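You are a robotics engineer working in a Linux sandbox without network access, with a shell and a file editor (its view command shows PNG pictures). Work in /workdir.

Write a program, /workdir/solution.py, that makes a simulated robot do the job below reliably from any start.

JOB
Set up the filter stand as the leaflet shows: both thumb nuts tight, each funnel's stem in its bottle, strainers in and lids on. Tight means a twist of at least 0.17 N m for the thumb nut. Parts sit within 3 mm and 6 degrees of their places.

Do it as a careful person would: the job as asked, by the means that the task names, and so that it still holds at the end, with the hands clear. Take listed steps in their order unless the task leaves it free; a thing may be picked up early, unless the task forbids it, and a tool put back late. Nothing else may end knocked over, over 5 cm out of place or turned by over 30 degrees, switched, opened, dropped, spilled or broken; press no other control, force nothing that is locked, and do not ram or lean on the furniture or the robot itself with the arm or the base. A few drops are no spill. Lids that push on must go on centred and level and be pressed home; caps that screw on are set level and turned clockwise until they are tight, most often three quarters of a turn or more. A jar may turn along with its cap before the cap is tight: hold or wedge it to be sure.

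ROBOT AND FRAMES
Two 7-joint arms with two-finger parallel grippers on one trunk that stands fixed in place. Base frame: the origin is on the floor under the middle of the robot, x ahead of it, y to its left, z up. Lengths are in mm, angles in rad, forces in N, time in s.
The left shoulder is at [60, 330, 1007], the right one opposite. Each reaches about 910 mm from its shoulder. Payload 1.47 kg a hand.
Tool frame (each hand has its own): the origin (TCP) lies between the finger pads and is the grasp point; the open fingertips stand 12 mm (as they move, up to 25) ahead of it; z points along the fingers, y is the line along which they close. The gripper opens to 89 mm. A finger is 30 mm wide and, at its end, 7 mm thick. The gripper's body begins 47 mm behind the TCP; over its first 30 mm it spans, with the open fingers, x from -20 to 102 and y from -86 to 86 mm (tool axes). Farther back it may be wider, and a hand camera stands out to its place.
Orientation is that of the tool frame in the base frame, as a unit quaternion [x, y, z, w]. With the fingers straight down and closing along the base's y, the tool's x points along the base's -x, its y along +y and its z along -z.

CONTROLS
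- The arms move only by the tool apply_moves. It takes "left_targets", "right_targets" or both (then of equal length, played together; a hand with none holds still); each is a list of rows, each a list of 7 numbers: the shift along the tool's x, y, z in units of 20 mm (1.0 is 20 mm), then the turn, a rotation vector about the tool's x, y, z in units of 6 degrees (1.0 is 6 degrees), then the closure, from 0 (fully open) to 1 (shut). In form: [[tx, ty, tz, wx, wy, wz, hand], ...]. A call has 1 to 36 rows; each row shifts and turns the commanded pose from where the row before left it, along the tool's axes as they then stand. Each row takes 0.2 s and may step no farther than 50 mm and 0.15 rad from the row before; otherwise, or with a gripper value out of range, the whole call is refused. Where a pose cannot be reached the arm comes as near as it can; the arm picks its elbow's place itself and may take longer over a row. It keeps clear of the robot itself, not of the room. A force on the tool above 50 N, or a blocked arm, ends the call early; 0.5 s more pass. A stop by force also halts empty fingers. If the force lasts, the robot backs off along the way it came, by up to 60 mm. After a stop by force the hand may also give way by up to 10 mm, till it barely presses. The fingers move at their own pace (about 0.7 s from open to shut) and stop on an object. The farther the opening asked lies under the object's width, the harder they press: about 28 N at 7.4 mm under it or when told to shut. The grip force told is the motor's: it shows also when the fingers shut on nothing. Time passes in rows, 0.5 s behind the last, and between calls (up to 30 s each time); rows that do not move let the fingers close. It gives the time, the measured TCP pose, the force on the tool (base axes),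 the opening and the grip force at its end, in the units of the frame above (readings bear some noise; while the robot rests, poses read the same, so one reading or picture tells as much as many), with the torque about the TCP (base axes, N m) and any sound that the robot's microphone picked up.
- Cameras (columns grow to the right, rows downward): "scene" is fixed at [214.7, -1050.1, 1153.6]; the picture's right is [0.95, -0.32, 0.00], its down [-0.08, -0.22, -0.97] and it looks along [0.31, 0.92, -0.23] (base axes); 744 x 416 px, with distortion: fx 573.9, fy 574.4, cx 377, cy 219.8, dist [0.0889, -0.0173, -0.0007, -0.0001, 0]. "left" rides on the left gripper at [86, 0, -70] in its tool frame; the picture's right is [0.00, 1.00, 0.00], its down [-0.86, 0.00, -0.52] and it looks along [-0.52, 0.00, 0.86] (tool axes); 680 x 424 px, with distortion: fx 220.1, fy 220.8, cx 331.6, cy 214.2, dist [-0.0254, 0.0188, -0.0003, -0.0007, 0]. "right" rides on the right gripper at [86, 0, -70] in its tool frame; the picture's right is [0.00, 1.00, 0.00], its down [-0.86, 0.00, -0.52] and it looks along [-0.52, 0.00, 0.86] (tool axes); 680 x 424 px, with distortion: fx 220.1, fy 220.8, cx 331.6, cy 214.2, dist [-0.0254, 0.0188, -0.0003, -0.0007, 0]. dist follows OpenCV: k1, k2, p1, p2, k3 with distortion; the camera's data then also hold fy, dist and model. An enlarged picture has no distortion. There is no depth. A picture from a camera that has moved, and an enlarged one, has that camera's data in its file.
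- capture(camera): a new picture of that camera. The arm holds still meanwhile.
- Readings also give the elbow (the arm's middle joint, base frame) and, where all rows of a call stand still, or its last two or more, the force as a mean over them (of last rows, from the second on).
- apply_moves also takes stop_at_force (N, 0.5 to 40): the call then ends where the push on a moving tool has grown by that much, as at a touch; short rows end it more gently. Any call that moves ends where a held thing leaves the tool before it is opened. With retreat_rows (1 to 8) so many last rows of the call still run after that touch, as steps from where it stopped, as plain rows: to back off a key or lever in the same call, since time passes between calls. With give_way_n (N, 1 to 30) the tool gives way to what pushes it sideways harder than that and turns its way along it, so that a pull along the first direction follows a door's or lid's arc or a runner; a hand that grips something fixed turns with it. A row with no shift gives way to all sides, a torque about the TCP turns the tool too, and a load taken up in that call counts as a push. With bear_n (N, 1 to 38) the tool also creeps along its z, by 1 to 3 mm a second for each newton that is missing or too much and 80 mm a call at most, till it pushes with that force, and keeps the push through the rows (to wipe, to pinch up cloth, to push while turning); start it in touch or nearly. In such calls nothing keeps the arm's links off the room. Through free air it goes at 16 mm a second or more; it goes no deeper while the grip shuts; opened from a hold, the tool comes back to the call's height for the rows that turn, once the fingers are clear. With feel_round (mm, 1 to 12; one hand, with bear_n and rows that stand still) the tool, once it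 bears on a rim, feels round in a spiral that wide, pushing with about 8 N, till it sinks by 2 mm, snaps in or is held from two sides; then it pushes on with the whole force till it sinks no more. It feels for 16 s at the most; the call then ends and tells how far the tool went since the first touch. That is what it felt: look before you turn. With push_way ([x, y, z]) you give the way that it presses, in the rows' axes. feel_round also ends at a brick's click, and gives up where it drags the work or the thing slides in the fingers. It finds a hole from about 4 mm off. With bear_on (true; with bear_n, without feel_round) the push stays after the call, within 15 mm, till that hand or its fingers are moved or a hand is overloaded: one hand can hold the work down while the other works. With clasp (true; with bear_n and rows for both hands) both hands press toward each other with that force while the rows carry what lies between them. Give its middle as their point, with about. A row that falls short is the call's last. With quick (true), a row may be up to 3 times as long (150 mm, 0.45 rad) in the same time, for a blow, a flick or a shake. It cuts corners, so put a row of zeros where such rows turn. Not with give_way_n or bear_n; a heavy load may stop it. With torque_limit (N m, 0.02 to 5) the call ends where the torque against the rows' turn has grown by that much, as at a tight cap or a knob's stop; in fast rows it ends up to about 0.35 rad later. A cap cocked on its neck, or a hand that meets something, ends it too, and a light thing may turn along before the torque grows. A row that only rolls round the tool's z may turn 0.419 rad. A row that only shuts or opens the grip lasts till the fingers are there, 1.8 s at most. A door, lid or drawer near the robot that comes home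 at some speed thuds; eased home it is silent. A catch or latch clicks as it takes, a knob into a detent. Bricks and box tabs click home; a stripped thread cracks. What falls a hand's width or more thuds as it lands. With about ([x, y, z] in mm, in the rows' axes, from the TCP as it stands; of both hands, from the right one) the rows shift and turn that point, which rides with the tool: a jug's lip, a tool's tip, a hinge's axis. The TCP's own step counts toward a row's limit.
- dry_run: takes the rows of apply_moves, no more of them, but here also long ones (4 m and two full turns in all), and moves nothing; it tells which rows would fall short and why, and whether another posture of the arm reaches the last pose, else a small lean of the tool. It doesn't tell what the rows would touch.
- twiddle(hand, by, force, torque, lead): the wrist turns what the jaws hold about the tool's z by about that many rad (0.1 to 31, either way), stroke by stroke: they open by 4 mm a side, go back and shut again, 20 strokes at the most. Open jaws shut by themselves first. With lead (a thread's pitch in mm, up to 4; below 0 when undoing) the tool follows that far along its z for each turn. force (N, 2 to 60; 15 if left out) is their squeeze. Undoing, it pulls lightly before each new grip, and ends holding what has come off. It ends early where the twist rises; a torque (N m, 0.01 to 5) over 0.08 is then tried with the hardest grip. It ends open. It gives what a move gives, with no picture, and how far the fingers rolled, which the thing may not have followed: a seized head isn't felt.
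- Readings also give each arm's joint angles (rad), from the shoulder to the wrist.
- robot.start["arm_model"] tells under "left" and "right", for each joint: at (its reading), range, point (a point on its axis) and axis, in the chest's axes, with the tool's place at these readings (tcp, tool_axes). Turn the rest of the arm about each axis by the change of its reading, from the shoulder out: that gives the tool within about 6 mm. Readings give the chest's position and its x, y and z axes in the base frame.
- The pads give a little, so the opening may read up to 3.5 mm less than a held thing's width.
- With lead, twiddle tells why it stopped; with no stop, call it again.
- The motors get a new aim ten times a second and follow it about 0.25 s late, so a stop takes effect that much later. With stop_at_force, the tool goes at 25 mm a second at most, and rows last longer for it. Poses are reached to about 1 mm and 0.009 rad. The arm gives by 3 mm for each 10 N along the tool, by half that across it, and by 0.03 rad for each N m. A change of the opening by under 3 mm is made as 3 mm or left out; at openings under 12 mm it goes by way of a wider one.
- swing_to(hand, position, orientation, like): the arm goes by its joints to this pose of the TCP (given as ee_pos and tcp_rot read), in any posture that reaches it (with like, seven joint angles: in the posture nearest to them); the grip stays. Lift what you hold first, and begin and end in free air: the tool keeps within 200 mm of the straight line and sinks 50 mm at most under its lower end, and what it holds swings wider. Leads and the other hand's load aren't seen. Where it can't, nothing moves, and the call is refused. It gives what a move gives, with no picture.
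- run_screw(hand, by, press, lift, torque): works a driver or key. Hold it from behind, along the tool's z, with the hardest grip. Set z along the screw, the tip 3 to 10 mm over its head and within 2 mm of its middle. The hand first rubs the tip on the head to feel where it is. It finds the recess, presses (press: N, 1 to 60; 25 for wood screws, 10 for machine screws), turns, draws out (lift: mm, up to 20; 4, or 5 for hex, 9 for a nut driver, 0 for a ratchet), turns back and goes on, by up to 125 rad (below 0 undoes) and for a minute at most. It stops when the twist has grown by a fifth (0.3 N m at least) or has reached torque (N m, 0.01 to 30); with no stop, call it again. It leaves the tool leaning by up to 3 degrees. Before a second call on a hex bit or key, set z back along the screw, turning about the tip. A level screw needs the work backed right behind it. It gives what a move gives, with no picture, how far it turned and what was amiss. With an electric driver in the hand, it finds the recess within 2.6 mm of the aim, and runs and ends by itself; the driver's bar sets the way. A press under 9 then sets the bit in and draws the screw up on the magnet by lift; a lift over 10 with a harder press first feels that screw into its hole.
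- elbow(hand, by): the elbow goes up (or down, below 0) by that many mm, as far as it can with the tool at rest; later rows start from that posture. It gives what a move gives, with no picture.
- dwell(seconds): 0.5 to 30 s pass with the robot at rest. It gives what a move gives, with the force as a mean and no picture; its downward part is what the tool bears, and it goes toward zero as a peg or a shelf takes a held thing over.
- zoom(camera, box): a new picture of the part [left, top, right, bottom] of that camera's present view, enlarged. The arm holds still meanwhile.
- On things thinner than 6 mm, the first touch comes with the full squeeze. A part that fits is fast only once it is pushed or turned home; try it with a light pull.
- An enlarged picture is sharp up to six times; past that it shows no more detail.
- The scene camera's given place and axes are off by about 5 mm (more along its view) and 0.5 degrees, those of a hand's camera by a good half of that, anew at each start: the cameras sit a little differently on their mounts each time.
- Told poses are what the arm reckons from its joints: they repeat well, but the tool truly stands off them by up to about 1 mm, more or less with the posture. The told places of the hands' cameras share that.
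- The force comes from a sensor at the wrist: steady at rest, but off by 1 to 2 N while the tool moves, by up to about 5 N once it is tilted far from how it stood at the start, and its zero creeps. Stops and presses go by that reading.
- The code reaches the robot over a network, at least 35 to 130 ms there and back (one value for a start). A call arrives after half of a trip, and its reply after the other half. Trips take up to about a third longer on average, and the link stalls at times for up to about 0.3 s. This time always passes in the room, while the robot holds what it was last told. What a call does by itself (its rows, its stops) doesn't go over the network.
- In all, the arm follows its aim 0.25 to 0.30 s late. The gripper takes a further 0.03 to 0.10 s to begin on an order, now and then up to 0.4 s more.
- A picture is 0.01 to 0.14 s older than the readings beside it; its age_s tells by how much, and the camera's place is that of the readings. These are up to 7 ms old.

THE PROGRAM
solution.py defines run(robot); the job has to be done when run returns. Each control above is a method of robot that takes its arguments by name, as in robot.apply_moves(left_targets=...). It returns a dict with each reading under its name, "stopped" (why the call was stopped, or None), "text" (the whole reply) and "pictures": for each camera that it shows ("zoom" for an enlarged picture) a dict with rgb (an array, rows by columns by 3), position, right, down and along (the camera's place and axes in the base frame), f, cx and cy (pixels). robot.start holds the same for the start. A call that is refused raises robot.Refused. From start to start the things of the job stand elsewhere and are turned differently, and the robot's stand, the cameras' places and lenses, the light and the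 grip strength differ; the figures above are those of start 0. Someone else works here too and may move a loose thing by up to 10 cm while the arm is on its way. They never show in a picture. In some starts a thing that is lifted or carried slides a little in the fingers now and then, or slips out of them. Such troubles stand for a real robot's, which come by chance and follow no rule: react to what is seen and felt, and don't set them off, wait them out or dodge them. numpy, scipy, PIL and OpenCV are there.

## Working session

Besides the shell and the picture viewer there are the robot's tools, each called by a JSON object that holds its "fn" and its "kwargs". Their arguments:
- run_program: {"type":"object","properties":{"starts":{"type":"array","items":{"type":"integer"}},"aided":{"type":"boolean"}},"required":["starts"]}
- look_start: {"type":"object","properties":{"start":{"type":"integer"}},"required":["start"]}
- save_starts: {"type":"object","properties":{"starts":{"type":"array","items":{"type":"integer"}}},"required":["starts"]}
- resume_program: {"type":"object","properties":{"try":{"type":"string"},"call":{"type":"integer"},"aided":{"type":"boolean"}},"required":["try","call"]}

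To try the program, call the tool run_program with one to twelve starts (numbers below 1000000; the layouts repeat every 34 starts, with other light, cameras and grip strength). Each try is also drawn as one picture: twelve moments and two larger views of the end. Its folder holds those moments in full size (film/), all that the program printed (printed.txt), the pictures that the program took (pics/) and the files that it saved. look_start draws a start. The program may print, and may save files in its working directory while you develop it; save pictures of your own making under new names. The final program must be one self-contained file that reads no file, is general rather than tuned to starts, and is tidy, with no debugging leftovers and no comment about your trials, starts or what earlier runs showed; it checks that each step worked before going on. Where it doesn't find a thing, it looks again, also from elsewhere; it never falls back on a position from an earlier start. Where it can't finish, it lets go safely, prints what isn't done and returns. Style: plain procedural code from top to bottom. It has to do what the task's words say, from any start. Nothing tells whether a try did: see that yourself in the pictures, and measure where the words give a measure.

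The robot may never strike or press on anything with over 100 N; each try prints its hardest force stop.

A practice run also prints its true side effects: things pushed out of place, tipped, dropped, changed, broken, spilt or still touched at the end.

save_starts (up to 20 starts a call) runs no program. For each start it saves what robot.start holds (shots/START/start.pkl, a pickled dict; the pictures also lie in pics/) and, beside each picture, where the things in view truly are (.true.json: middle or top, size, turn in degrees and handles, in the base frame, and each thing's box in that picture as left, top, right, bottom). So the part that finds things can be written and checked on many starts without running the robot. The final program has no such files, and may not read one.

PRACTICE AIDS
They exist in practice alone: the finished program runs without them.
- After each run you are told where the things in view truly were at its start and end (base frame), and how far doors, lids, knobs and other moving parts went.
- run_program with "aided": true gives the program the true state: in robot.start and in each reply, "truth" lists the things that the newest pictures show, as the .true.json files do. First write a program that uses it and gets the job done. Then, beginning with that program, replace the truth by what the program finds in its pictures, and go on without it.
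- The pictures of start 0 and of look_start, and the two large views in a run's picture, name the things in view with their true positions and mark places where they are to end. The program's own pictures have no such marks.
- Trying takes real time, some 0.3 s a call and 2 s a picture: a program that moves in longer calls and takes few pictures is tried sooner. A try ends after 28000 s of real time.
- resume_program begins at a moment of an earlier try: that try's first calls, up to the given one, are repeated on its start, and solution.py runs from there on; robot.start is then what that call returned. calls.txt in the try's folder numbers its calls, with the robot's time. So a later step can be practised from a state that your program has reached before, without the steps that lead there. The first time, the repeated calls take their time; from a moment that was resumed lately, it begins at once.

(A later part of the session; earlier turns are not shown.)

View /workdir/v/a.png

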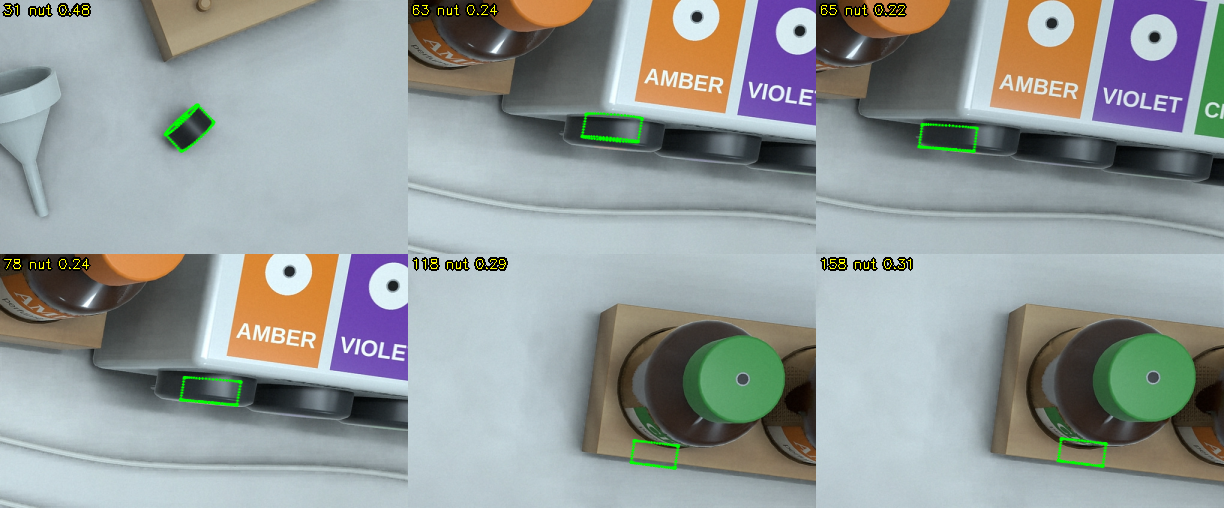

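```bash
cd /workdir && wc -l src/* && cat src/80_job.py
```

```text
   23 src/10_head.py
  188 src/20_shapes.py
  159 src/30_fit.py
  230 src/40_arm.py
  395 src/50_plan.py
   64 src/60_look.py
  186 src/65_find.py
  215 src/70_survey.py
  407 src/80_job.py
   34 src/90_run.py
 1901 total

# ---------------------------------------------------------------- moving a part to its place

# Where to aim, try by try, toward the camera's side and across. The camera can't tell how a post's foot swings its way.
ASIDES = ((0, 0), (0, 0), (1, 0), (-1, 0), (0, 1), (0, -1), (2, 0), (-2, 0), (0, 2), (0, -2))
POST_ASIDES = [(0, 0)] + [(sign * 1.3 * i, 0) for i in range(1, 8) for sign in (1, -1)]

# The parts that are stacked over a hole of the bridge, and how far above the bridge's underside each has its foot.
STACKED = {"funnel": -56.0, "strainer": -14.2, "lid": 30.7}

# The twist (N m) at which a nut is tight, with a margin for the reading, and the twist past which it is not turned.
TIGHT, AMPLE = 0.19, 0.27


def placed_at(kind, side):
    return next(item for item in all_of(kind) if item.placed and item.side == side)


def seen_loose(hand, part):
    """Looks at a part that is about to be taken. One picture can't tell how high a toppled post lies."""
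    freedoms = loose_freedoms(part.kind, part.pose)[:1 if part.kind == "post" and toppled(part) else 2]
    return refit(part, look_at(hand, part.kind, part.pose), freedoms)


def top_of(part):
    return carry(part.pose, (0, 0, height_of(part.kind)))


def hole_of(side):
    """The middle of the bridge's hole over a bottle."""
    holes = carry(all_of("bridge")[0].pose, [(-BOTTLE_X, 0, 0), (BOTTLE_X, 0, 0)])
    return holes[norm(holes - seat_of("bottle", side)[:3, 3]).argmin()]


def seat_of(kind, side):
    """Where a part belongs, going by the part on which it rests."""
    base = all_of("base")[0].pose
    if kind in ("bottle", "post"):
        return base @ frame((side * BOTTLE_X, 0, 18) if kind == "bottle" else (side * POST_X, 0, 6))
    if kind in ("bridge", "nut"):
        studs = [top_of(placed_at("post", end)) for end in (-1, 1)]
        x, y, _ = studs[1] - studs[0]
        if kind == "nut":
            return upright(*studs[(side + 1) // 2][:2], TABLE + BRIDGE_TOP, yaw_of(base))
        return upright(*(studs[0] + studs[1])[:2] / 2, TABLE + BRIDGE_TOP - 12, np.arctan2(y, x))
    x, y, z = hole_of(side)
    if kind != "funnel":
        x, y, _ = top_of(placed_at("funnel" if kind == "strainer" else "strainer", side))
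    return upright(x, y, z + STACKED[kind], yaw_of(base))


def look_at_bridge(hand):
    bridge = all_of("bridge")[0]
    refit(bridge, look_at(hand, "bridge", bridge.pose), [free(4, 4, yaw=0.6), free(9, 9, yaw=1.5)])


def look_at_seat(hand, kind, side):
    """Measures anew the part on which a part is to rest."""
    if kind in ("nut", "strainer", "lid"):
        look_at_bridge(hand)
    seat = seat_of(kind, side)
    if kind in ("bridge", "nut"):
        posts = all_of("post") if kind == "bridge" else [placed_at("post", side)]
        under = min(posts, key=lambda post: norm(top_of(post) - carry(tool_of(hand), (86, 0, 0))))
        view = close_up(hand, carry(under.pose, [(0, 0, 150), (0, 0, 170)]), 14)
        freedoms, pivot = [free(4, 4), free(9, 9)], None
    else:
        below = {"bottle": "base", "post": "base", "funnel": "bridge", "strainer": "funnel", "lid": "strainer"}[kind]
        under = placed_at(below, side) if COUNTS[below] == 2 else all_of(below)[0]
        pivot = np.r_[seat[:2, 3], under.pose[2, 3] + height_of(below)]
        view = close_up(hand, pivot + 40 * np.array([(1, 0, 0), (-1, 0, 0), (0, 1, 0), (0, -1, 0)]))
        yaw = 0.6 * (COUNTS[below] == 1)
        freedoms = [free(3, 3, yaw=yaw), free(10, 10, yaw=6 * yaw)]
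    if not refit(under, view, freedoms, pivot):
        all_of("base")[0].lost = True
        raise Trouble(f"the place for the {kind} is not seen")


def approach(part, seat):
    """Takes a hand over a part, again if the part shows elsewhere; gives the hand, its hold, and the move's end.

    With no seat, the part is to be turned where it is. From here on it counts as lost until it is held,
    so that it is sought anew after any trouble.
    """
    for _ in range(4):
        sunk = TABLE - carry(part.pose, part_points(part.kind))[:, 2].min()
        part.pose = shifted(part.pose, max(0, sunk - 0.5) * UP)
        part.stood, part.lost = part.pose, True
        choice, pick, place, rest = plan_move(part, seat)
        hand, part.grip, hold = *choice[:2], inverse(part.pose) @ pick
        part.failed.append(choice)
        state.closure[hand] = closure_for(part.grip.width + 16)
        travel(hand, within_reach(hand, lifted(pick, rise_over(part, pick) + 25), 633))
        seen = seen_loose(hand, part)
        off = inverse(pick) @ part.pose @ hold
        if seen and norm(off[:3, 3]) < 7 and norm(turn_of(off)) < 6 * DEG:
            return hand, hold, place, rest
        if not seen:
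            break
        part.failed.pop()
    raise Trouble(f"the {part.kind} is not where it was seen")


def take(hand, part, hold):
    """Lowers the open fingers round a part and shuts them, which centres it and turns a post square to the pads."""
    kind, width, pick = part.kind, part.grip.width, part.pose @ hold
    slide(hand, lifted(pick, rise_over(part, pick) + 6))
    if drive(hand, steps_to(state.aim[hand], pick, 5) + [pick], stop_at_force=6):
        if (tool_of(hand) - pick)[2, 3] > 3:
            raise Trouble(f"the fingers met something on their way to the {kind}")
        slide(hand, lifted(tool_of(hand), 1.5))
    elif seen_loose(hand, part) and (off := norm((part.pose @ hold - tool_of(hand))[:2, 3])) > 0.7:
        if off > 12:
            raise Trouble(f"the {kind} is not between the fingers")
        settle(hand, shifted(pick, (part.pose @ hold - pick)[:3, 3] * (1, 1, 0)), tolerance=0.7)
    set_opening(hand, width + 3, *[width - 9] * 3)
    if abs(width_of(hand) - width + 1) > 3.5:
        raise Trouble(f"the fingers did not shut on the {kind}")
    part.in_hand = inverse(tool_of(hand)) @ part.pose
    gripped = carry(part.in_hand, (0, 0, part.grip.low + 6))
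    squared = np.cross(part.in_hand[:3, :3] @ hold[:3, 1], (0, 1, 0)) * (kind == "post")
    part.in_hand = shifted(turned(part.in_hand, squared, gripped), (0, -gripped[1], 0))
    part.lost, part.taken_at, state.held[hand] = False, tool_of(hand), part


def look_in_hand(hand, part):
    """Measures how a part sits in the fingers, in which it may have slid down."""
    tool = tool_of(hand)
    part.pose = tool @ part.in_hand
    freedoms = [free(2, 1.5, 2, 1, 2, 1 * (part.kind == "bridge"), tool), free(8, 2, 12, 2, 14, 2, tool)]
    if part.kind == "post":
        along = upright(0, 0, 0, heading_of(tool))
        freedoms = [free(0, 1.5, 3, 1, axes=along), free(6, 2, 12, 2, axes=along), free(6, 2, 8, 2, 12, axes=along)]
    falls = (12, 24, 36) if part.kind == "post" else (10, 20)
    if not refit(part, look_at(hand, part.kind, part.pose, 10), freedoms, carry(tool, (0, 0, 12)), falls):
        raise Trouble(f"the {part.kind} is not seen in the fingers")
    part.in_hand = inverse(tool) @ part.pose


def tool_at_seat(part, side, near):
    """The tool's pose that puts the held part in its seat, turned as nearly like the given pose as may be."""
    seat = seat_of(part.kind, side)
    turn = wrap(yaw_of(near @ part.in_hand) - yaw_of(seat))
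    step = {"post": np.pi / 2, "bridge": np.pi}.get(part.kind)
    return seat @ frame(turn=(np.round(turn / step) * step if step else turn) * UP) @ inverse(part.in_hand)


def hover_over(hand, kind, place):
    """The tool's pose over a place from which the camera sees the seat past the held part."""
    aside = np.zeros(3)
    if kind == "bridge":
        aside = place[:3, 1] * np.copysign(50, place[:3, 1] @ (shoulder(hand) - place[:3, 3]))
    elif kind not in ("bottle", "post"):
        aside = -(70 * (place[2, 0] > 0) * place[:3, 2] + 10 * (kind == "nut") * place[:3, 0]) * (1, 1, 0)
    return within_reach(hand, shifted(place, aside + (ENTRY[kind] + (42 if kind == "post" else 26)) * UP), 633)


def insert(hand, part, side, place):
    """Takes a held part to its seat and lowers it in; where it lands too high, tries again, then ever farther aside."""
    kind, entry = part.kind, ENTRY[part.kind]
    for number, aside in enumerate(POST_ASIDES if kind == "post" else ASIDES):
        if number < 2 or number % 5 == 0:
            travel(hand, hover_over(hand, kind, place))
            look_in_hand(hand, part)
            look_at_seat(hand, kind, side)
            place = tool_at_seat(part, side, place)
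        aim = shifted(place, carry(upright(0, 0, 0, heading_of(place)), (*aside, 0)))
        if norm((aim - state.aim[hand])[:2, 3]) > 15:
            slide(hand, shifted(aim, (entry + 20) * UP))
        settle(hand, shifted(aim, (entry + 4) * UP), carry(part.in_hand, (0, 0, entry)))
        low = 5.5 if kind == "nut" else -4
        near = shifted(aim, min(entry, 20) * UP)
        poses = steps_to(state.aim[hand], near, 5 if entry > 30 else 2) + steps_to(near, shifted(aim, low * UP), 2)
        drive(hand, poses + poses[-1:], stop_at_force=6 if kind == "nut" else 8)
        part.pose = tool_of(hand) @ part.in_hand
        if (tool_of(hand) - place)[2, 3] < {"nut": entry - 1.8, "post": 6}.get(kind, 2.8 + 0.15 * number):
            return
        slide(hand, shifted(tool_of(hand), ((place - tool_of(hand))[2, 3] + entry + 5) * UP), 8)
    raise Trouble(f"the {kind} does not go into its place")


def let_go(hand, part, shift=(0, 0, 0)):
    """Eases the hand, shifted by so much, then opens the fingers and draws them up clear of the part."""
    settle(hand, shifted(tool_of(hand), shift), tolerance=0.4)
    state.held[hand] = None
    set_opening(hand, *[part.grip.width + 9] * 3)
    slide(hand, lifted(state.aim[hand], rise_over(part, state.aim[hand]) + 6), 10)


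def set_down(hand, part, place):
    """Lowers a held part until it touches, at about this pose of the tool, and lets go of it."""
    part.pose = place @ part.in_hand
    high, low = (within_reach(hand, shifted(place, (draw_out(part) + rise) * UP), 633) for rise in (35, 5))
    travel(hand, high)
    drive(hand, steps_to(state.aim[hand], low, 4) + steps_to(low, shifted(place, -10 * UP), 3), stop_at_force=4)
    part.pose = tool_of(hand) @ part.in_hand
    let_go(hand, part)


def look_back(hand, part, side):
    """Measures a part that was let go in its seat; it counts as lost if it does not show there.

    A small difference in height is the camera's own error and is taken out along the line of sight.
    """
    slide(hand, within_reach(hand, shifted(state.aim[hand], 20 * UP), 633))
    if part.kind in STACKED:
        look_at_bridge(hand)
    seat, oblong = seat_of(part.kind, side), part.kind == "bridge"
    part.pose = upright(*seat[:3, 3], yaw_of(part.pose))
    view = look_at(hand, part.kind, part.pose)
    freedoms = [free(3, 3, yaw=0.5 * oblong), free(5, 5, 8, 6, 6, 2 * oblong)]
    part.lost = not refit(part, view, [free(4, 4)] if part.kind == "post" else freedoms)
    rise, sight = (part.pose - seat)[2, 3], top_of(part) - view.pose[:3, 3]
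    if abs(rise) < 3:
        part.pose = shifted(part.pose, -rise * sight / sight[2])


def off_centre(part, side):
    """The level shift that would bring a stacked part right over its hole in the bridge."""
    return (hole_of(side) - top_of(part)) * (1, 1, 0)


def sits_well(part, side, play):
    """Whether a part is down in its seat, a nut tight, and a stacked part within so much of its axis."""
    x, y, z = (part.pose - seat_of(part.kind, side))[:3, 3]
    centred = part.kind not in STACKED or norm(off_centre(part, side)) < play
    return (np.hypot(x, y) < 5 and -6 < z < 3 and lean_of(part.pose) < 4 * DEG and centred
            and (part.tight or part.kind != "nut"))


def check_thread(hand, nut):
    """A nut that is upside down does not catch the thread, but sinks on down the stud."""
    poses = steps_to(state.aim[hand], shifted(state.aim[hand], -4 * UP), 2)
    if nut.pose[2, 3] < TABLE + BRIDGE_TOP + 6.8 and not drive(hand, poses + poses[-1:], stop_at_force=3):
        nut.in_hand = other_way_up(nut.in_hand)
        raise Trouble("the nut is upside down")


def turn_about(hand, start, axis, angle):
    """Turns the hand about an upright axis to so far clockwise from start; a nut that slips may end the move early."""
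    now = wrap(heading_of(start) - heading_of(state.aim[hand]))
    angles = np.linspace(now, angle, int(abs(angle - now) / 0.14) + 2)
    stopped = drive(hand, [turned(start, -turn * UP, axis) for turn in (*angles[1:], angle)])
    if (stopped and "held thing" not in stopped) or norm(force_of(hand)) > 14:
        raise Trouble(f"the {hand} hand met something")


def light_stroke(hand, nut, start, axis):
    """Swings back, then turns a nut in a grip that slips easily; gives the twist that is left at the end."""
    turn_about(hand, start, axis, 0)
    set_opening(hand, *[nut.grip.width - 1.5] * 2)
    turn_about(hand, start, axis, 2 * STROKE)
    twist = twist_of(hand)
    set_opening(hand, *[nut.grip.width + 9] * 2)
    return twist - twist_of(hand)


def firm_stroke(hand, nut, start, axis):
    """Turns a nut in the hardest grip, in small steps and no farther than is ample; gives the greatest twist felt.

    The sensor's zero changes along the stroke, so it is read on the swing back.
    """
    marks, zeros, hardest = np.linspace(0, 2 * STROKE, 7), [], 0.0
    for angle in marks[::-1]:
        turn_about(hand, start, axis, angle)
        zeros.insert(0, twist_of(hand))
    set_opening(hand, nut.grip.width + 3, nut.grip.width - 3, 0, 0)
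    for angle in np.arange(0.04, 2 * STROKE, 0.04):
        turn_about(hand, start, axis, angle)
        hardest = max(hardest, twist_of(hand) - np.interp(angle, marks, zeros))
        if hardest > AMPLE:
            break
    set_opening(hand, *[nut.grip.width + 9] * 2)
    return hardest


def screw_down(hand, nut):
    """Swings the hand about the stud, stroke by stroke: lightly holding the nut until it drags, then firmly.

    Where the fingers slip short of an ample twist, three strokes have to show that it is tight.
    """
    start, state.held[hand] = tool_of(hand), None
    axis = (start @ nut.in_hand)[:3, 3]
    lowest = start[2, 3] - (axis[2] - TABLE - BRIDGE_TOP) + 1
    dragged, twists = 0, []
    for number in range(45):
        start = shifted(start, -min(PITCH * STROKE / np.pi, start[2, 3] - lowest) * UP)
        if dragged < 2 and number < 30:
            dragged = dragged + 1 if abs(light_stroke(hand, nut, start, axis)) > 0.035 else 0
            continue
        twists.append(firm_stroke(hand, nut, start, axis))
        dragged = 2 if twists[-1] > TIGHT / 2 else 0
        nut.tight = twists[-1] > AMPLE or sum(twist > TIGHT for twist in twists) == 3
        if nut.tight:
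            return
    raise Trouble("the nut does not come tight")


def lift(hand, part):
    slide(hand, shifted(state.aim[hand], draw_out(part) * UP), 10)


def put_to_rest(hand, part, place, rest):
    """Carries a part that was just taken to a rest on the table, where it is then sought anew."""
    lift(hand, part)
    set_down(hand, part, place)
    part.pose, part.stood, part.lost, part.failed = rest, rest, True, []


def move_on(part, side):
    """One move of a part: into its seat, where a nut is then screwed tight, or to a rest on the way there."""
    seat = seat_of(part.kind, side)
    on_stud = part.kind == "nut" and norm((part.pose - seat)[:3, 3] * (2, 2, 1)) < 12
    hand, hold, place, rest = approach(part, None if on_stud else seat)
    take(hand, part, hold)
    if rest is not None:
        put_to_rest(hand, part, place, rest)
        return
    if not on_stud:
        lift(hand, part)
        insert(hand, part, side, place)
    if part.kind == "nut" and not on_stud:
        check_thread(hand, part)
    if part.kind == "nut":
        screw_down(hand, part)
    let_go(hand, part, np.clip(off_centre(part, side), -2, 2) + 0.7 * UP if part.kind in STACKED else (0, 0, 0))
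    look_back(hand, part, side)


def make_room(part):
    """Sets the loose part that stands nearest to a cornered one aside, on open table."""
    points = carry(part.pose, part_points(part.kind))
    loose = [item for item in state.things if item.kind in ENTRY and not item.placed and item is not part]
    other = min(loose, key=lambda item: gap_to(item, points), default=None)
    rests = rests_for(other, 70) if other and gap_to(other, points) < 110 else ()
    spot = next((rest for _, rest in rests if norm((rest - part.pose)[:2, 3]) > 180), None)
    if spot is None:
        raise Trouble(f"there is no room to get at the {part.kind}")
    hand, hold, place, rest = approach(other, spot)
    take(hand, other, hold)
    put_to_rest(hand, other, place, spot if rest is None else rest)


def free_from_corner(part):
    """Pushes a cornered part gently toward open table or else makes room round it; it is then sought anew."""
    part.cornered, part.lost, push = False, True, plan_push(part)
    if push is None:
        make_room(part)
        return
    hand, start, end = push
    state.closure[hand] = 1.0
    travel(hand, within_reach(hand, shifted(start, 75 * UP), 633))
    slide(hand, within_reach(hand, shifted(start, 55 * UP), 633))
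    if drive(hand, steps_to(state.aim[hand], start, 5) + [start], stop_at_force=5):
        raise Trouble(f"the fingers met something beside the {part.kind}")
    drive(hand, steps_to(start, end, 4) + [end], stop_at_force=5)
    way = (tool_of(hand) - start)[:3, 3] * (1, 1, 0)
    part.pose = shifted(part.pose, way)
    for shift in (-way / 6, 60 * UP):
        slide(hand, within_reach(hand, shifted(state.aim[hand], shift), 633), 10)


def free_hand(hand):
    """Puts back what a hand holds, or draws its open fingers up."""
    part = state.held[hand]
    if part:
        try:
            set_down(hand, part, part.taken_at)
        except Trouble as trouble:
            print(f"Putting the {part.kind} back: {trouble}.")
            part.pose = tool_of(hand) @ part.in_hand
        part.lost, state.held[hand] = True, None
    if tool_of(hand)[2, 3] < TABLE + 280:
        set_opening(hand, *[max(width_of(hand), 88.8 * (1 - state.closure[hand])) + 6] * 2)
        drive(hand, steps_to(state.aim[hand], within_reach(hand, lifted(state.aim[hand], 60), 633), 10))


def mount(kind, side):
    """Puts a part of this kind in its place, with new tries where a step fails.

    A toppled part goes first, as it may roll away. One that no grip reaches goes last and is freed first.
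    """
    loose = [item for item in all_of(kind) if not item.placed]
    for item in loose:
        item.lost, item.cornered = item.lost or toppled(item), False
    play = 1.5
    for _ in range(18):
        try:
            seat = seat_of(kind, side)
            if not all(search_for(item, [] if item.placed else [seat]) for item in state.things if item.lost):
                break
            part = min(loose, key=lambda item: ((way := norm((item.pose - seat)[:2, 3])) > 15, item.cornered,
                                                not toppled(item), way))
            if sits_well(part, side, play):
                part.pose = upright(*top_of(part)[:2], seat_of(kind, side)[2, 3], yaw_of(part.pose))
                part.placed, part.side = True, side
                return
            in_seat = norm((part.pose - seat)[:2, 3]) < 15
            play = min(3.0, play + 0.4 * in_seat)
            if part.cornered and not in_seat:
                free_from_corner(part)
            else:
                move_on(part, side)
        except Trouble as trouble:
            print(f"With a {kind}: {trouble}.")
            free_hand(state.busy)
    raise Trouble(f"a {kind} could not be put in its place")
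```

```bash
cd /workdir && cat src/70_survey.py src/90_run.py
```

```text
# ---------------------------------------------------------------- looking over the table

LOOKOUTS = (("left", 420, 100), ("left", 630, 120), ("left", 630, 320), ("left", 420, 320),
            ("right", 420, -130), ("right", 630, -90), ("right", 630, -310), ("right", 420, -330))
COUNTS = {"base": 1, "rack": 1, "bridge": 1, "lid": 2, "bottle": 2, "strainer": 2, "funnel": 2, "nut": 2, "post": 2}

# The leans (degrees) at which a part may come to rest; a post may lean against anything.
LEANS = {"base": (), "bridge": (), "bottle": (0, 90), "post": range(0, 110, 10), "nut": (0, 90), "lid": (0, 138.5),
         "funnel": (0, 70.5, 180), "strainer": (0, 58, 69, 180)}


def go_over(hand, x, y):
    spot = np.array([x, y, 1060.0])
    state.closure[hand] = 0.0
    travel(hand, tool_pose(spot, 0.5 * bearing(hand, spot), 28 * DEG))


def look_down(hand, x, y, again=False):
    """Two pictures of the table under a lookout; looking again, from a little aside."""
    go_over(hand, x + 50 * again, y - 40 * again)
    if hand not in state.calibrated and calibrate(hand):
        state.calibrated.add(hand)
    return [zoom(hand, (170, top, 510, top + 212)) for top in (10, 110)]


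def without(view, items):
    """The picture with these things and the leaflet blotted out."""
    tint, mask = tint_of(view).copy(), np.ones(view.rgb.shape[:2], np.uint8)
    for item in (*items, state.leaflet):
        points = carry(item.pose, part_points(item.kind))
        pixels, depth = project(view, points[points[:, 2] > TABLE - 5])
        if (depth > 30).any():
            hull = cv2.convexHull(pixels[depth > 30].astype(np.int32))
            cv2.polylines(cv2.fillPoly(mask, [hull], 0), [hull], True, 0, 7)
    tint[..., 3] *= mask
    return SimpleNamespace(**{**vars(view), "tint": tint})


def without_edges(view, items):
    """The picture with the straight edges of these things taken out."""
    mask = np.ones(view.rgb.shape[:2], np.float32)
    for item in items:
        box = SHAPES[item.kind][0]
        corners = np.array(list(itertools.product((-box.a[0], box.a[0]), (-box.b[0], box.b[0]), box.z)))
        pixels, depth = project(view, carry(item.pose, corners))
        for ends in map(list, itertools.combinations(range(8), 2)):
            if np.count_nonzero(np.subtract(*corners[ends])) == 1 and depth[ends].min() > 30:
                cv2.line(mask, *pixels[ends].astype(int).tolist(), 0, int(4 * view.fx / depth[ends].mean()) + 2)
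    return SimpleNamespace(**{**vars(view), "mask": mask})


def survey():
    """Finds the stand's parts and what holds them, and maps the rest of the table."""
    views = []
    for again in (False, True):
        for lookout in LOOKOUTS:
            views += look_down(*lookout, again)
        for view in views:
            view.pose = view.told @ state.correction[view.hand]
        things = []
        for kind in COUNTS:
            nuts = [item for item in things if item.kind == "nut"]
            things += find_posts(nuts, views) if kind == "post" else find(kind, views, COUNTS[kind], things)
        missing = [kind for kind in COUNTS for _ in range(COUNTS[kind] - sum(item.kind == kind for item in things))]
        if not missing and len(state.calibrated) == 2:
            break
    colour, edges = from_above(views, TABLE)
    areas, _ = ndimage.label((abs(edges) < 0.3) & (colour != 0).any(axis=2) & (colour.min(axis=2) > -0.6))
    state.bare = areas == np.bincount(areas[areas > 0]).argmax()
    state.front, state.wall, state.leaflet = find_borders(state.bare)
    views = [without(view, things) for view in views]
    state.old_edges = np.max([abs(from_above([view], TABLE + 10)[1]) for view in views], axis=0)
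    wood = likeness("rack", from_above(views, TABLE + 10)[0]) > 0.35
    state.bridge_rest = ndimage.binary_dilation(ndimage.binary_opening(wood), iterations=3).astype(np.uint8)
    state.things, state.surveyed = things, True
    for kind in missing:
        if kind != "rack":
            state.things.append(thing(kind, upright(500, 0, 0)))
            if not search_for(state.things[-1]):
                raise Trouble("a part is missing")


def new_spots(kind, views, known, old_edges):
    """The x and y of places where the pictures show edges that were not there before, the likeliest first."""
    colour, edges = from_above([without(view, known) for view in views], TABLE + 10)
    new = cv2.GaussianBlur(np.maximum(abs(edges) - cv2.dilate(old_edges, np.ones((5, 5))), 0), (0, 0), 15 / CELL)
    if kind in COLOURS:
        new *= 0.4 + cv2.GaussianBlur(likeness(kind, colour), (0, 0), 10 / CELL)
    cells = np.argwhere((new == ndimage.maximum_filter(new, 31)) & (new > 0.01))
    return [CORNER + CELL * cell[::-1] for cell in sorted(cells, key=lambda cell: -new[tuple(cell)])]


def edge_map(view, known, blur):
    """A picture's edges outside the known parts, each as the cosine and sine of twice its slope's direction."""
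    du, dv, grain = slopes_of(view)
    doubled = ((du + 1j * dv) ** 2).sum(axis=2)
    straight = [item for item in known if item.kind in ("base", "rack", "block", "post")]
    others = [item for item in known if item.kind in ENTRY and item.kind != "post"]
    doubled *= without_edges(view, straight).mask * without(view, others).tint[..., 3] / (abs(doubled) + 4 * grain ** 2)
    return cv2.GaussianBlur(np.dstack([doubled.real, doubled.imag]).astype(np.float32), (0, 0), blur)


def sweep(kind, spot, ground, views, known):
    """For each lean at which a part may rest, the poses near a spot that lay its outline best on edges."""
    reach = max(30 + height_of(kind) / 4, 0.6 * height_of(kind))
    steps = np.arange(-reach, reach, 3)
    shifts = np.stack(np.meshgrid(steps, steps, 0), axis=-1).reshape(-1, 3)
    maps = [edge_map(view, known, 1.3 * view.fx / norm(view.pose[:3, 3] - (*spot, ground))) for view in views]
    for lean in LEANS[kind]:
        options = []
        for yaw in np.arange(0, 360, 6 if kind == "post" else 12 if lean % 180 else 360) * DEG:
            pose, scores = resting(kind, *spot, ground, lean * DEG, yaw), 0
            for view, edges in zip(views, maps):
                points, ways = outline(kind, carry(inverse(pose), view.pose[:3, 3]), 4.0)
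                pixels, ahead = (project(view, carry(pose, points + t * ways))[0] for t in (0, 0.1))
                across = -np.exp(2j * np.angle((ahead - pixels) @ (1, 1j)))
                lens = pinhole(view)
                rays = (carry(lens @ pose, points).T[:, None].astype(np.float32)
                        + (lens[:, :3] @ shifts.T)[..., None].astype(np.float32))
                found = cv2.remap(edges, rays[0] / rays[2], rays[1] / rays[2], cv2.INTER_NEAREST)
                scores = scores + found.reshape(len(shifts), -1) @ across.astype(np.complex64).view(np.float32) / len(points)
            options.append((scores.max(), shifted(pose, shifts[scores.argmax()])))
        yield from (pose for _, pose in sorted(options, key=first)[-3:])


def loose_freedoms(kind, pose):
    """How a part that is not held may be off from where it was seen: first as it usually is, then at the worst."""
    if kind == "base":
        return [free(6, 6, yaw=3)]
    if kind == "bridge":
        return [free(4, 4, 2, 3, 2, 1.5, pose), free(10, 10, 4, 10, 3, 8, pose)]
    if kind == "post" and lean_of(pose) > 15 * DEG:
        level_edge = upright(0, 0, 0, np.arctan2(pose[1, 2], pose[0, 2]))
        return [free(5, 5, yaw=5), free(9, 9, 4, 0, 9, 8, level_edge)]
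    yaw = 8 if 25 * DEG < lean_of(pose) < 155 * DEG else 2 * (kind == "post")
    return [free(5, 5, yaw=yaw), np.vstack([free(9, 9, 4), free(roll=9, pitch=9, yaw=4 * (kind == "post"), axes=pose)])]


def in_its_colour(kind, pose, views, known):
    """Whether the pictures show a part's colour where it would lie at this pose."""
    points = 0.8 * carry(pose, part_points(kind)) + 0.2 * middle_of(kind, pose)
    colours = np.vstack([sample(tint_of(view), project(view, points[None])[0])[0, in_sight(view, points, known), :3]
                         for view in views])
    return kind not in COLOURS or (len(colours) > 0 and likeness(kind, np.median(colours, axis=0)) > 0.03)


def best_fit(kind, trials, views, known):
    """The score and the pose of the best fit at which a part can be, of those from each (pose, freedom)."""
    matches = [(0.0, None)]
    for pose, freedom in trials:
        pose, _, score = fit(kind, pose, views, freedom, known, middle_of(kind, pose))
        points = carry(pose, part_points(kind))
        if (points[:, 2].min() > TABLE - 10 and gap_to(state.leaflet, points) > -14
                and not on_twin(kind, pose, known) and in_its_colour(kind, pose, views, known)):
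            matches.append((score, pose))
    return max(matches, key=first)


def best_match(kind, spot, guesses, views, known):
    """The score and the pose of what fits the pictures best: a guess, or a part that has come to rest near a spot."""
    boxes = [item for item in known if item.kind in ("base", "rack", "block")]
    grounds = [TABLE] + [TABLE + height_of(box.kind) for box in boxes if gap_to(box, np.array([[*spot, TABLE]])) < 10]
    views = [without_edges(view, boxes) for view in views]
    match = best_fit(kind, [(pose, ways) for pose in guesses for ways in loose_freedoms(kind, pose)], views, known)
    if match[0] > 0.45:
        return match
    trials = [(pose, loose_freedoms(kind, pose)[1 if kind == "post" else 0])
              for ground in grounds for pose in sweep(kind, spot, ground, views, known)]
    return max(match, best_fit(kind, trials, views, known), key=first)


def look_closely(part, spot, guesses, known):
    """Looks from two sides, for a post from three, whether a lost part lies at a spot.

    A first match may cover only some of the part, so a second one is sought round it.
    After failed grips the match has to be better.
    """
    hand, (x, y) = "left" if spot[1] > 0 else "right", np.clip(spot - (80, 0), (420, -280), (660, 250))
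    views, reach = [], np.ptp(part_points(part.kind), axis=0).max() / 2
    for lookout in [(x, y - 70), (x, y + 70)] + [(x + np.copysign(110, 540 - x), y)] * (part.kind == "post"):
        go_over(hand, *lookout)
        views.append(close_up(hand, np.array([[*spot, TABLE], [*spot, TABLE + 90]]), 45 + reach))
    near = [pose for pose in guesses if norm(middle_of(part.kind, pose)[:2] - spot) < 50]
    score, pose = best_match(part.kind, spot, near, views, known)
    if score > 0.1:
        second = best_match(part.kind, middle_of(part.kind, pose)[:2], [pose], views, known)
        score, pose = max((score, pose), second, key=first)
    found = score > (0.16 if part.kind in ("strainer", "post") else 0.21) + 0.01 * len(part.failed)
    if found:
        move_to(part, pose)
    return found


def search_for(part, guesses=()):
    """Seeks a part where it was last, then where the lookouts show anything new; tells whether it was found."""
    known = [item for item in state.things if item is not part and not item.lost]
    guesses, last = [part.pose, part.stood, *guesses], middle_of(part.kind, part.pose)[:2]
    lookouts = sorted(LOOKOUTS, key=lambda lookout: norm(lookout[1:] - last + (80, 0)))
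    views, tried, spots = [], [], [last]
    for group, again in (([], False), (lookouts[:2], False), (lookouts[2:], False), (lookouts, True)):
        for lookout in group:
            views += look_down(*lookout, again)
        if views:
            found = [item.pose for item in find(part.kind, views, 1, known)] if part.kind in COLOURS else []
            fresh = [spot for spot in new_spots(part.kind, views, known, state.old_edges * (not again))
                     if all(norm(spot - other) > 25 for other in tried)]
            guesses, spots = guesses + found, [pose[:2, 3] for pose in found] + fresh
        for spot in spots[:1 + len(group)]:
            tried.append(spot)
            if look_closely(part, spot, guesses, known):
                part.lost = False
                return True
    print(f"A {part.kind} is not found.")
    return False

# ---------------------------------------------------------------- the job

def begin(robot):
    start = robot.start
    state.robot, state.reading, state.model = robot, start, start["arm_model"]
    state.chest = np.array(start["chest position"], float)
    state.aim = {hand: tool_of(hand) for hand in HANDS}
    state.closure, state.held = dict.fromkeys(HANDS, 0.0), dict.fromkeys(HANDS)
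    state.correction, state.calibrated = {hand: np.eye(4) for hand in HANDS}, set()
    state.lens = {hand: make_view(start["pictures"][hand], np.eye(4)) for hand in HANDS}
    state.mount = {hand: inverse(tool_of(hand)) @ state.lens[hand].told for hand in HANDS}
    state.things, state.busy, state.surveyed = [], "right", False
    state.wall, state.leaflet = 485.0, thing("leaflet", upright(860, 0, TABLE))


def run(robot):
    begin(robot)
    steps = [(kind, order) for kind in ("bottle", "post", "bridge", "nut", "funnel", "strainer", "lid")
             for order in (1, -1)[:COUNTS[kind]]]
    try:
        survey()
        far = 1 if all_of("base")[0].pose[0, 0] > 0 else -1
        while steps:
            mount(steps[0][0], steps[0][1] * far)
            steps.pop(0)
        print("The filter stand is set up.")
    except Trouble as trouble:
        print(f"Stopped: {trouble}. Not done: {', '.join(kind for kind, _ in steps)}.")
    try:
        if state.busy:
            park(state.busy)
    except Trouble as trouble:
        print(f"Drawing back: {trouble}.")
```

```bash
cd /workdir && cat src/10_head.py src/40_arm.py src/60_look.py
```

```text
"""Sets up the filter stand in the leaflet's order: bottles, posts, bridge, nuts, funnels, strainers, lids.

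Lengths are in mm, angles in rad. A pose is a 4 x 4 matrix; a part's own frame has its origin
under the middle of its foot and z up.
"""
import collections
import functools
import itertools
import operator
from types import SimpleNamespace

import cv2
import numpy as np
from scipy import ndimage
from scipy.spatial import distance
from scipy.spatial.transform import Rotation

DEG = np.pi / 180
UP = np.array([0.0, 0.0, 1.0])
HANDS = ("left", "right")
TABLE = 740.0
first = operator.itemgetter(0)


# ---------------------------------------------------------------- the arms

class Trouble(Exception):
    """A step did not work."""


state = SimpleNamespace()


def call(control, **arguments):
    try:
        reply = getattr(state.robot, control)(**arguments)
    except state.robot.Refused as refusal:
        raise Trouble(f"{control} was refused ({refusal})") from refusal
    if "left_ee_pos" in reply:
        state.reading = reply
    return reply


def tool_of(hand):
    pose = frame(state.reading[hand + "_ee_pos"])
    pose[:3, :3] = Rotation.from_quat(state.reading[hand + "_tcp_rot"]).as_matrix()
    return pose


def width_of(hand):
    return state.reading[hand + "_gripper_width"]


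def force_of(hand):
    return np.array(state.reading[hand + "_force"])


def twist_of(hand):
    return state.reading[hand + "_torque"][2]


def joints_of(hand):
    return np.array(state.reading[hand + "_joint angles"])


def tool_pose(position, heading, tilt=0.0):
    """Fingers down, the camera on the side of the heading, and the fingers leaning that way by tilt."""
    return frame(position, (0, 0, heading)) @ np.diag([1.0, -1.0, -1.0, 1.0]) @ frame(turn=(0, tilt, 0))


def heading_of(tool):
    return np.arctan2(tool[0, 1], -tool[1, 1])


def shoulder(hand):
    return state.chest + state.model[hand]["point"][0]


def bearing(hand, point):
    x, y, _ = point - shoulder(hand)
    return np.arctan2(y, x)


def forward(hand, joints):
    """The tool's pose, the joints' axes and a point on each."""
    model = state.model[hand]
    axes, points = np.array(model["axis"]), np.array(model["point"])
    turns = Rotation.from_rotvec(axes * (joints - model["at"])[:, None]).as_matrix()
    turn, shift = np.eye(3), state.chest
    for i in range(7):
        own_shift = points[i] - turns[i] @ points[i]
        axes[i], points[i] = turn @ axes[i], turn @ points[i] + shift
        turn, shift = turn @ turns[i], shift + turn @ own_shift
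    pose = np.eye(4)
    pose[:3, :3], pose[:3, 3] = turn @ np.array(model["tool_axes"]).T, turn @ model["tcp"] + shift
    return pose, axes, points


def follow(hand, joints, goal, rounds=2, twist=None):
    """Joint angles for a pose by least change, as the arm finds them, or with the upper arm rolled to twist."""
    for _ in range(rounds):
        pose, axes, points = forward(hand, joints)
        effect = np.vstack([np.cross(axes, pose[:3, 3] - points).T / 300, axes.T])
        error = np.r_[(goal[:3, 3] - pose[:3, 3]) / 300, turn_of(goal @ inverse(pose))]
        if twist is not None:
            effect, error = np.vstack([effect, np.eye(7)[2]]), np.r_[error, twist - joints[2]]
        step = effect.T @ np.linalg.solve(effect @ effect.T + 1e-4 * np.eye(len(error)), error)
        joints = joints + step / max(1.0, abs(step).max() / 0.4)
    return joints


def postures_along(hand, joints, poses):
    return list(itertools.accumulate(poses, functools.partial(follow, hand), initial=joints))


def posture(hand, goal):
    """The wanted joint angles at a pose: the elbow up, and the left one off the side wall."""
    mirror = -1 if hand == "left" else 1
    azimuth = bearing(hand, goal[:3, 3])
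    seed = np.array([mirror * azimuth, 0.4, 0, 1.5, 0, 1.0, -mirror * wrap(heading_of(goal) - azimuth)])
    level = follow(hand, seed, goal, 10, twist=0.0)
    return follow(hand, level, goal, 3, twist=-np.clip(level[1], -0.5, 0.5) if hand == "left" else 0.0)


def supple(hand, joints):
    """Whether the joints are inside their ranges and the wrist is away from its singular posture."""
    low, high = np.array(state.model[hand]["range"]).T
    return ((joints > low + 0.1) & (joints < high - 0.1)).all() and abs(joints[4]) < 1.7 and joints[5] > 0.17


def comfortable(hand, joints, goal):
    """Whether these joint angles reach the pose with room to move."""
    off = inverse(goal) @ forward(hand, joints)[0]
    return norm(off[:3, 3]) < 3 and norm(turn_of(off)) < 0.02 and 0.47 < joints[3] < 2.9 and supple(hand, joints)


def stretch(hand, tool):
    """How far the wrist is from the shoulder; the arm spans 635 at the most."""
    way = tool[:3, 3] - 247 * tool[:3, 2] - shoulder(hand)
    along = way @ tool[:3, 2]
    return np.hypot(along, norm(way - along * tool[:3, 2]) - 76)


def within_reach(hand, tool, limit=625.0):
    """The pose, drawn level toward the shoulder as far as the arm's length asks."""
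    for _ in range(4):
        azimuth = bearing(hand, tool[:3, 3])
        excess = max(0.0, stretch(hand, tool) - limit)
        tool = shifted(tool, -excess * np.array([np.cos(azimuth), np.sin(azimuth), 0]))
    return tool


def between(hand, start, goal, step=40.0, turn=0.14, wrist=None):
    """Poses from start to goal; from its last joint's angle on, the wrist rolls the way that its range allows."""
    azimuths = [bearing(hand, pose[:3, 3]) for pose in (start, goal)]
    rolls = [wrap(heading_of(pose) - azimuth) for pose, azimuth in zip((start, goal), azimuths)]
    if wrist is not None:
        wrist *= 1 if hand == "left" else -1
        rolls[0] = wrist + wrap(rolls[0] - wrist)
    headings = np.add(azimuths, rolls)
    if abs(wrap(headings[1] - headings[0])) < 0.2:
        headings[1] = headings[0] + wrap(headings[1] - headings[0])
    leans = [inverse(tool_pose(pose[:3, 3], heading)) @ pose for pose, heading in zip((start, goal), headings)]
    change, roll = turn_of(inverse(leans[0]) @ leans[1]), headings[1] - headings[0]
    shift = goal[:3, 3] - start[:3, 3]
    count = int(np.ceil(max(norm(shift) / step, np.hypot(roll, norm(change)) / turn, 1)))
    return [tool_pose(start[:3, 3] + t * shift, headings[0] + t * roll) @ leans[0] @ frame(turn=t * change)
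            for t in np.arange(1, count + 1) / count]


def rows_for(start, poses, closure):
    steps = [inverse(a) @ b for a, b in zip([start] + poses, poses)]
    return [[*map(float, step[:3, 3] / 20), *map(float, turn_of(step) / (6 * DEG)), closure] for step in steps]


def steps_to(start, goal, step):
    """Poses along the straight line from start to the position of goal."""
    shift = (goal - start)[:3, 3]
    count = int(np.ceil(norm(shift) / step - 0.01))
    return [shifted(start, shift * (i + 1) / count) for i in range(count)]


def check_hold(hand):
    part = state.held[hand]
    if part and width_of(hand) < part.grip.width - 5.5:
        part.pose, part.lost, state.held[hand] = tool_of(hand) @ part.in_hand, True, None
        raise Trouble(f"the {part.kind} is out of the fingers")


def drive(hand, poses, **options):
    """Moves through the poses; tells why the move was stopped, or None.

    Rows go on from the commanded pose, of which state.aim keeps track.
    """
    rows = rows_for(state.aim[hand], poses, state.closure[hand])
    size = int(np.ceil(len(rows) / np.ceil(len(rows) / 36)))
    for i in range(0, len(rows), size):
        stopped = call("apply_moves", **{hand + "_targets": rows[i:i + size]}, **options)["stopped"]
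        if stopped:
            break
    off = inverse(poses[-1]) @ tool_of(hand)
    share = 1.0 if stopped or norm(off[:3, 3]) > 7 else 0.0 if options else 0.4
    state.aim[hand] = poses[-1] @ frame(share * off[:3, 3], share * turn_of(off))
    check_hold(hand)
    return stopped


def glide(hand, poses, **options):
    """Moves through poses at which nothing should be met."""
    if drive(hand, poses + poses[-1:], **options) or norm(force_of(hand)) > 14:
        raise Trouble(f"the {hand} hand met something")
    if norm((tool_of(hand) - poses[-1])[:3, 3]) > 15:
        raise Trouble(f"the {hand} hand did not get there")


def slide(hand, goal, step=30.0, **options):
    """Moves straight to a pose near by."""
    glide(hand, between(hand, state.aim[hand], goal, step, 0.1), **options)


def settle(hand, goal, point=(0, 0, 15), tolerance=0.5):
    """Moves to a pose near by and corrects until a point that rides with the tool is right above its place."""
    for _ in range(3):
        slide(hand, goal)
        if norm((carry(goal, point) - carry(tool_of(hand), point))[:2]) < tolerance:
            break


def closure_for(width):
    return float(np.clip(1 - width / 88.8, 0, 1))


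def set_opening(hand, *widths):
    """Takes the fingers through these openings, a row for each."""
    state.closure[hand] = closure_for(widths[-1])
    call("apply_moves", **{hand + "_targets": [[0.0] * 6 + [closure_for(width)] for width in widths]})


def swing(hand, joints):
    """Takes the arm by its joints to these angles; where that is refused, by rows along the same way."""
    start = joints_of(hand)
    pieces = int((abs(joints - start) / np.r_[[0.9] * 6, 1.5]).max()) + 1
    for last, stop in itertools.pairwise(np.linspace(start, joints, pieces + 1)):
        pose = forward(hand, stop)[0]
        try:
            stopped = call("swing_to", hand=hand, position=pose[:3, 3].tolist(), like=stop.tolist(),
                           orientation=Rotation.from_matrix(pose[:3, :3]).as_quat().tolist())["stopped"]
        except Trouble:
            stopped = drive(hand, [forward(hand, angles)[0] for angles in np.linspace(last, stop, 36)])
        state.aim[hand] = tool_of(hand)
        check_hold(hand)
        if stopped:
            raise Trouble(f"the {hand} arm met something")

# ---------------------------------------------------------------- looking

# The share of its outline that has to lie on edges of an enlarged picture for a part to count as seen.
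SEEN = 0.24


def hand_view(hand, picture):
    view = make_view(picture, state.correction[hand], width=width_of(hand))
    view.hand, view.tool = hand, view.told @ inverse(state.mount[hand])
    return view


def zoom(hand, box):
    return hand_view(hand, call("zoom", camera=hand, box=[int(value) for value in box])["pictures"]["zoom"])


def close_up(hand, points, margin=8.0):
    """An enlarged picture that takes in the points."""
    lens = state.lens[hand]
    lens.pose = tool_of(hand) @ state.mount[hand] @ state.correction[hand]
    pixels, depth = project(lens, points)
    size = np.array(lens.rgb.shape[1::-1], float)
    pixels = np.clip(pixels[depth > 10] if (depth > 10).any() else size[None] / 2, 0, size)
    border = margin * lens.fx / max(depth.min(), 80)
    half = size * np.clip(((np.ptp(pixels, axis=0) / 2 + border) / size).max(), 1 / 11, 0.5)
    middle = np.clip((pixels.min(axis=0) + pixels.max(axis=0)) / 2, half, size - half)
    return zoom(hand, (*(middle - half), *(middle + half)))


def look_at(hand, kind, pose, margin=8.0):
    return close_up(hand, carry(pose, part_points(kind)), margin)


def calibrate(hand):
    """Finds how the hand's camera truly sits from its view of the open fingers; tells whether they showed well."""
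    state.correction[hand] = np.eye(4)
    edges = FINGER_EDGES.reshape(-1, 3)
    views = [close_up(hand, carry(tool_of(hand), edges * (1, side, 1)), 6) for side in (-1, 1)]
    tool, camera = views[0].tool, views[0].told
    for view in views:
        view.tool = None
    seen, score, _ = fit("fingers", tool, views, free(4, 4, 9, 0, 0.5, 0.5, camera), pivot=carry(tool, (0, 0, 10)),
                         spacing=0.7)
    state.correction[hand] = inverse(camera) @ tool @ inverse(seen) @ camera
    return score > 0.6


def refit(item, view, freedoms, pivot=None, falls=()):
    """Brings a thing's pose up to date; tells whether it shows.

    More freedom, or a pose lower by one of the falls, is taken only where it fits clearly better.
    """
    others = [other for other in state.things if other is not item and not other.lost]
    needed, best = SEEN, None
    for fall, freedom in [(0, freedom) for freedom in freedoms] + [(fall, freedoms[-1]) for fall in falls]:
        pose, score, wary = fit(item.kind, shifted(item.pose, -fall * UP), [view], freedom, others, pivot,
                                spacing=1.0 if item.kind in ("nut", "post") else 2.0)
        if not on_twin(item.kind, pose, others):
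            best = pose if score > needed and (item.placed or wary > SEEN / 2) else best
            needed = max(needed, 1.15 * score, SEEN + 0.08)
    if best is not None:
        move_to(item, best)
    return best is not None
```

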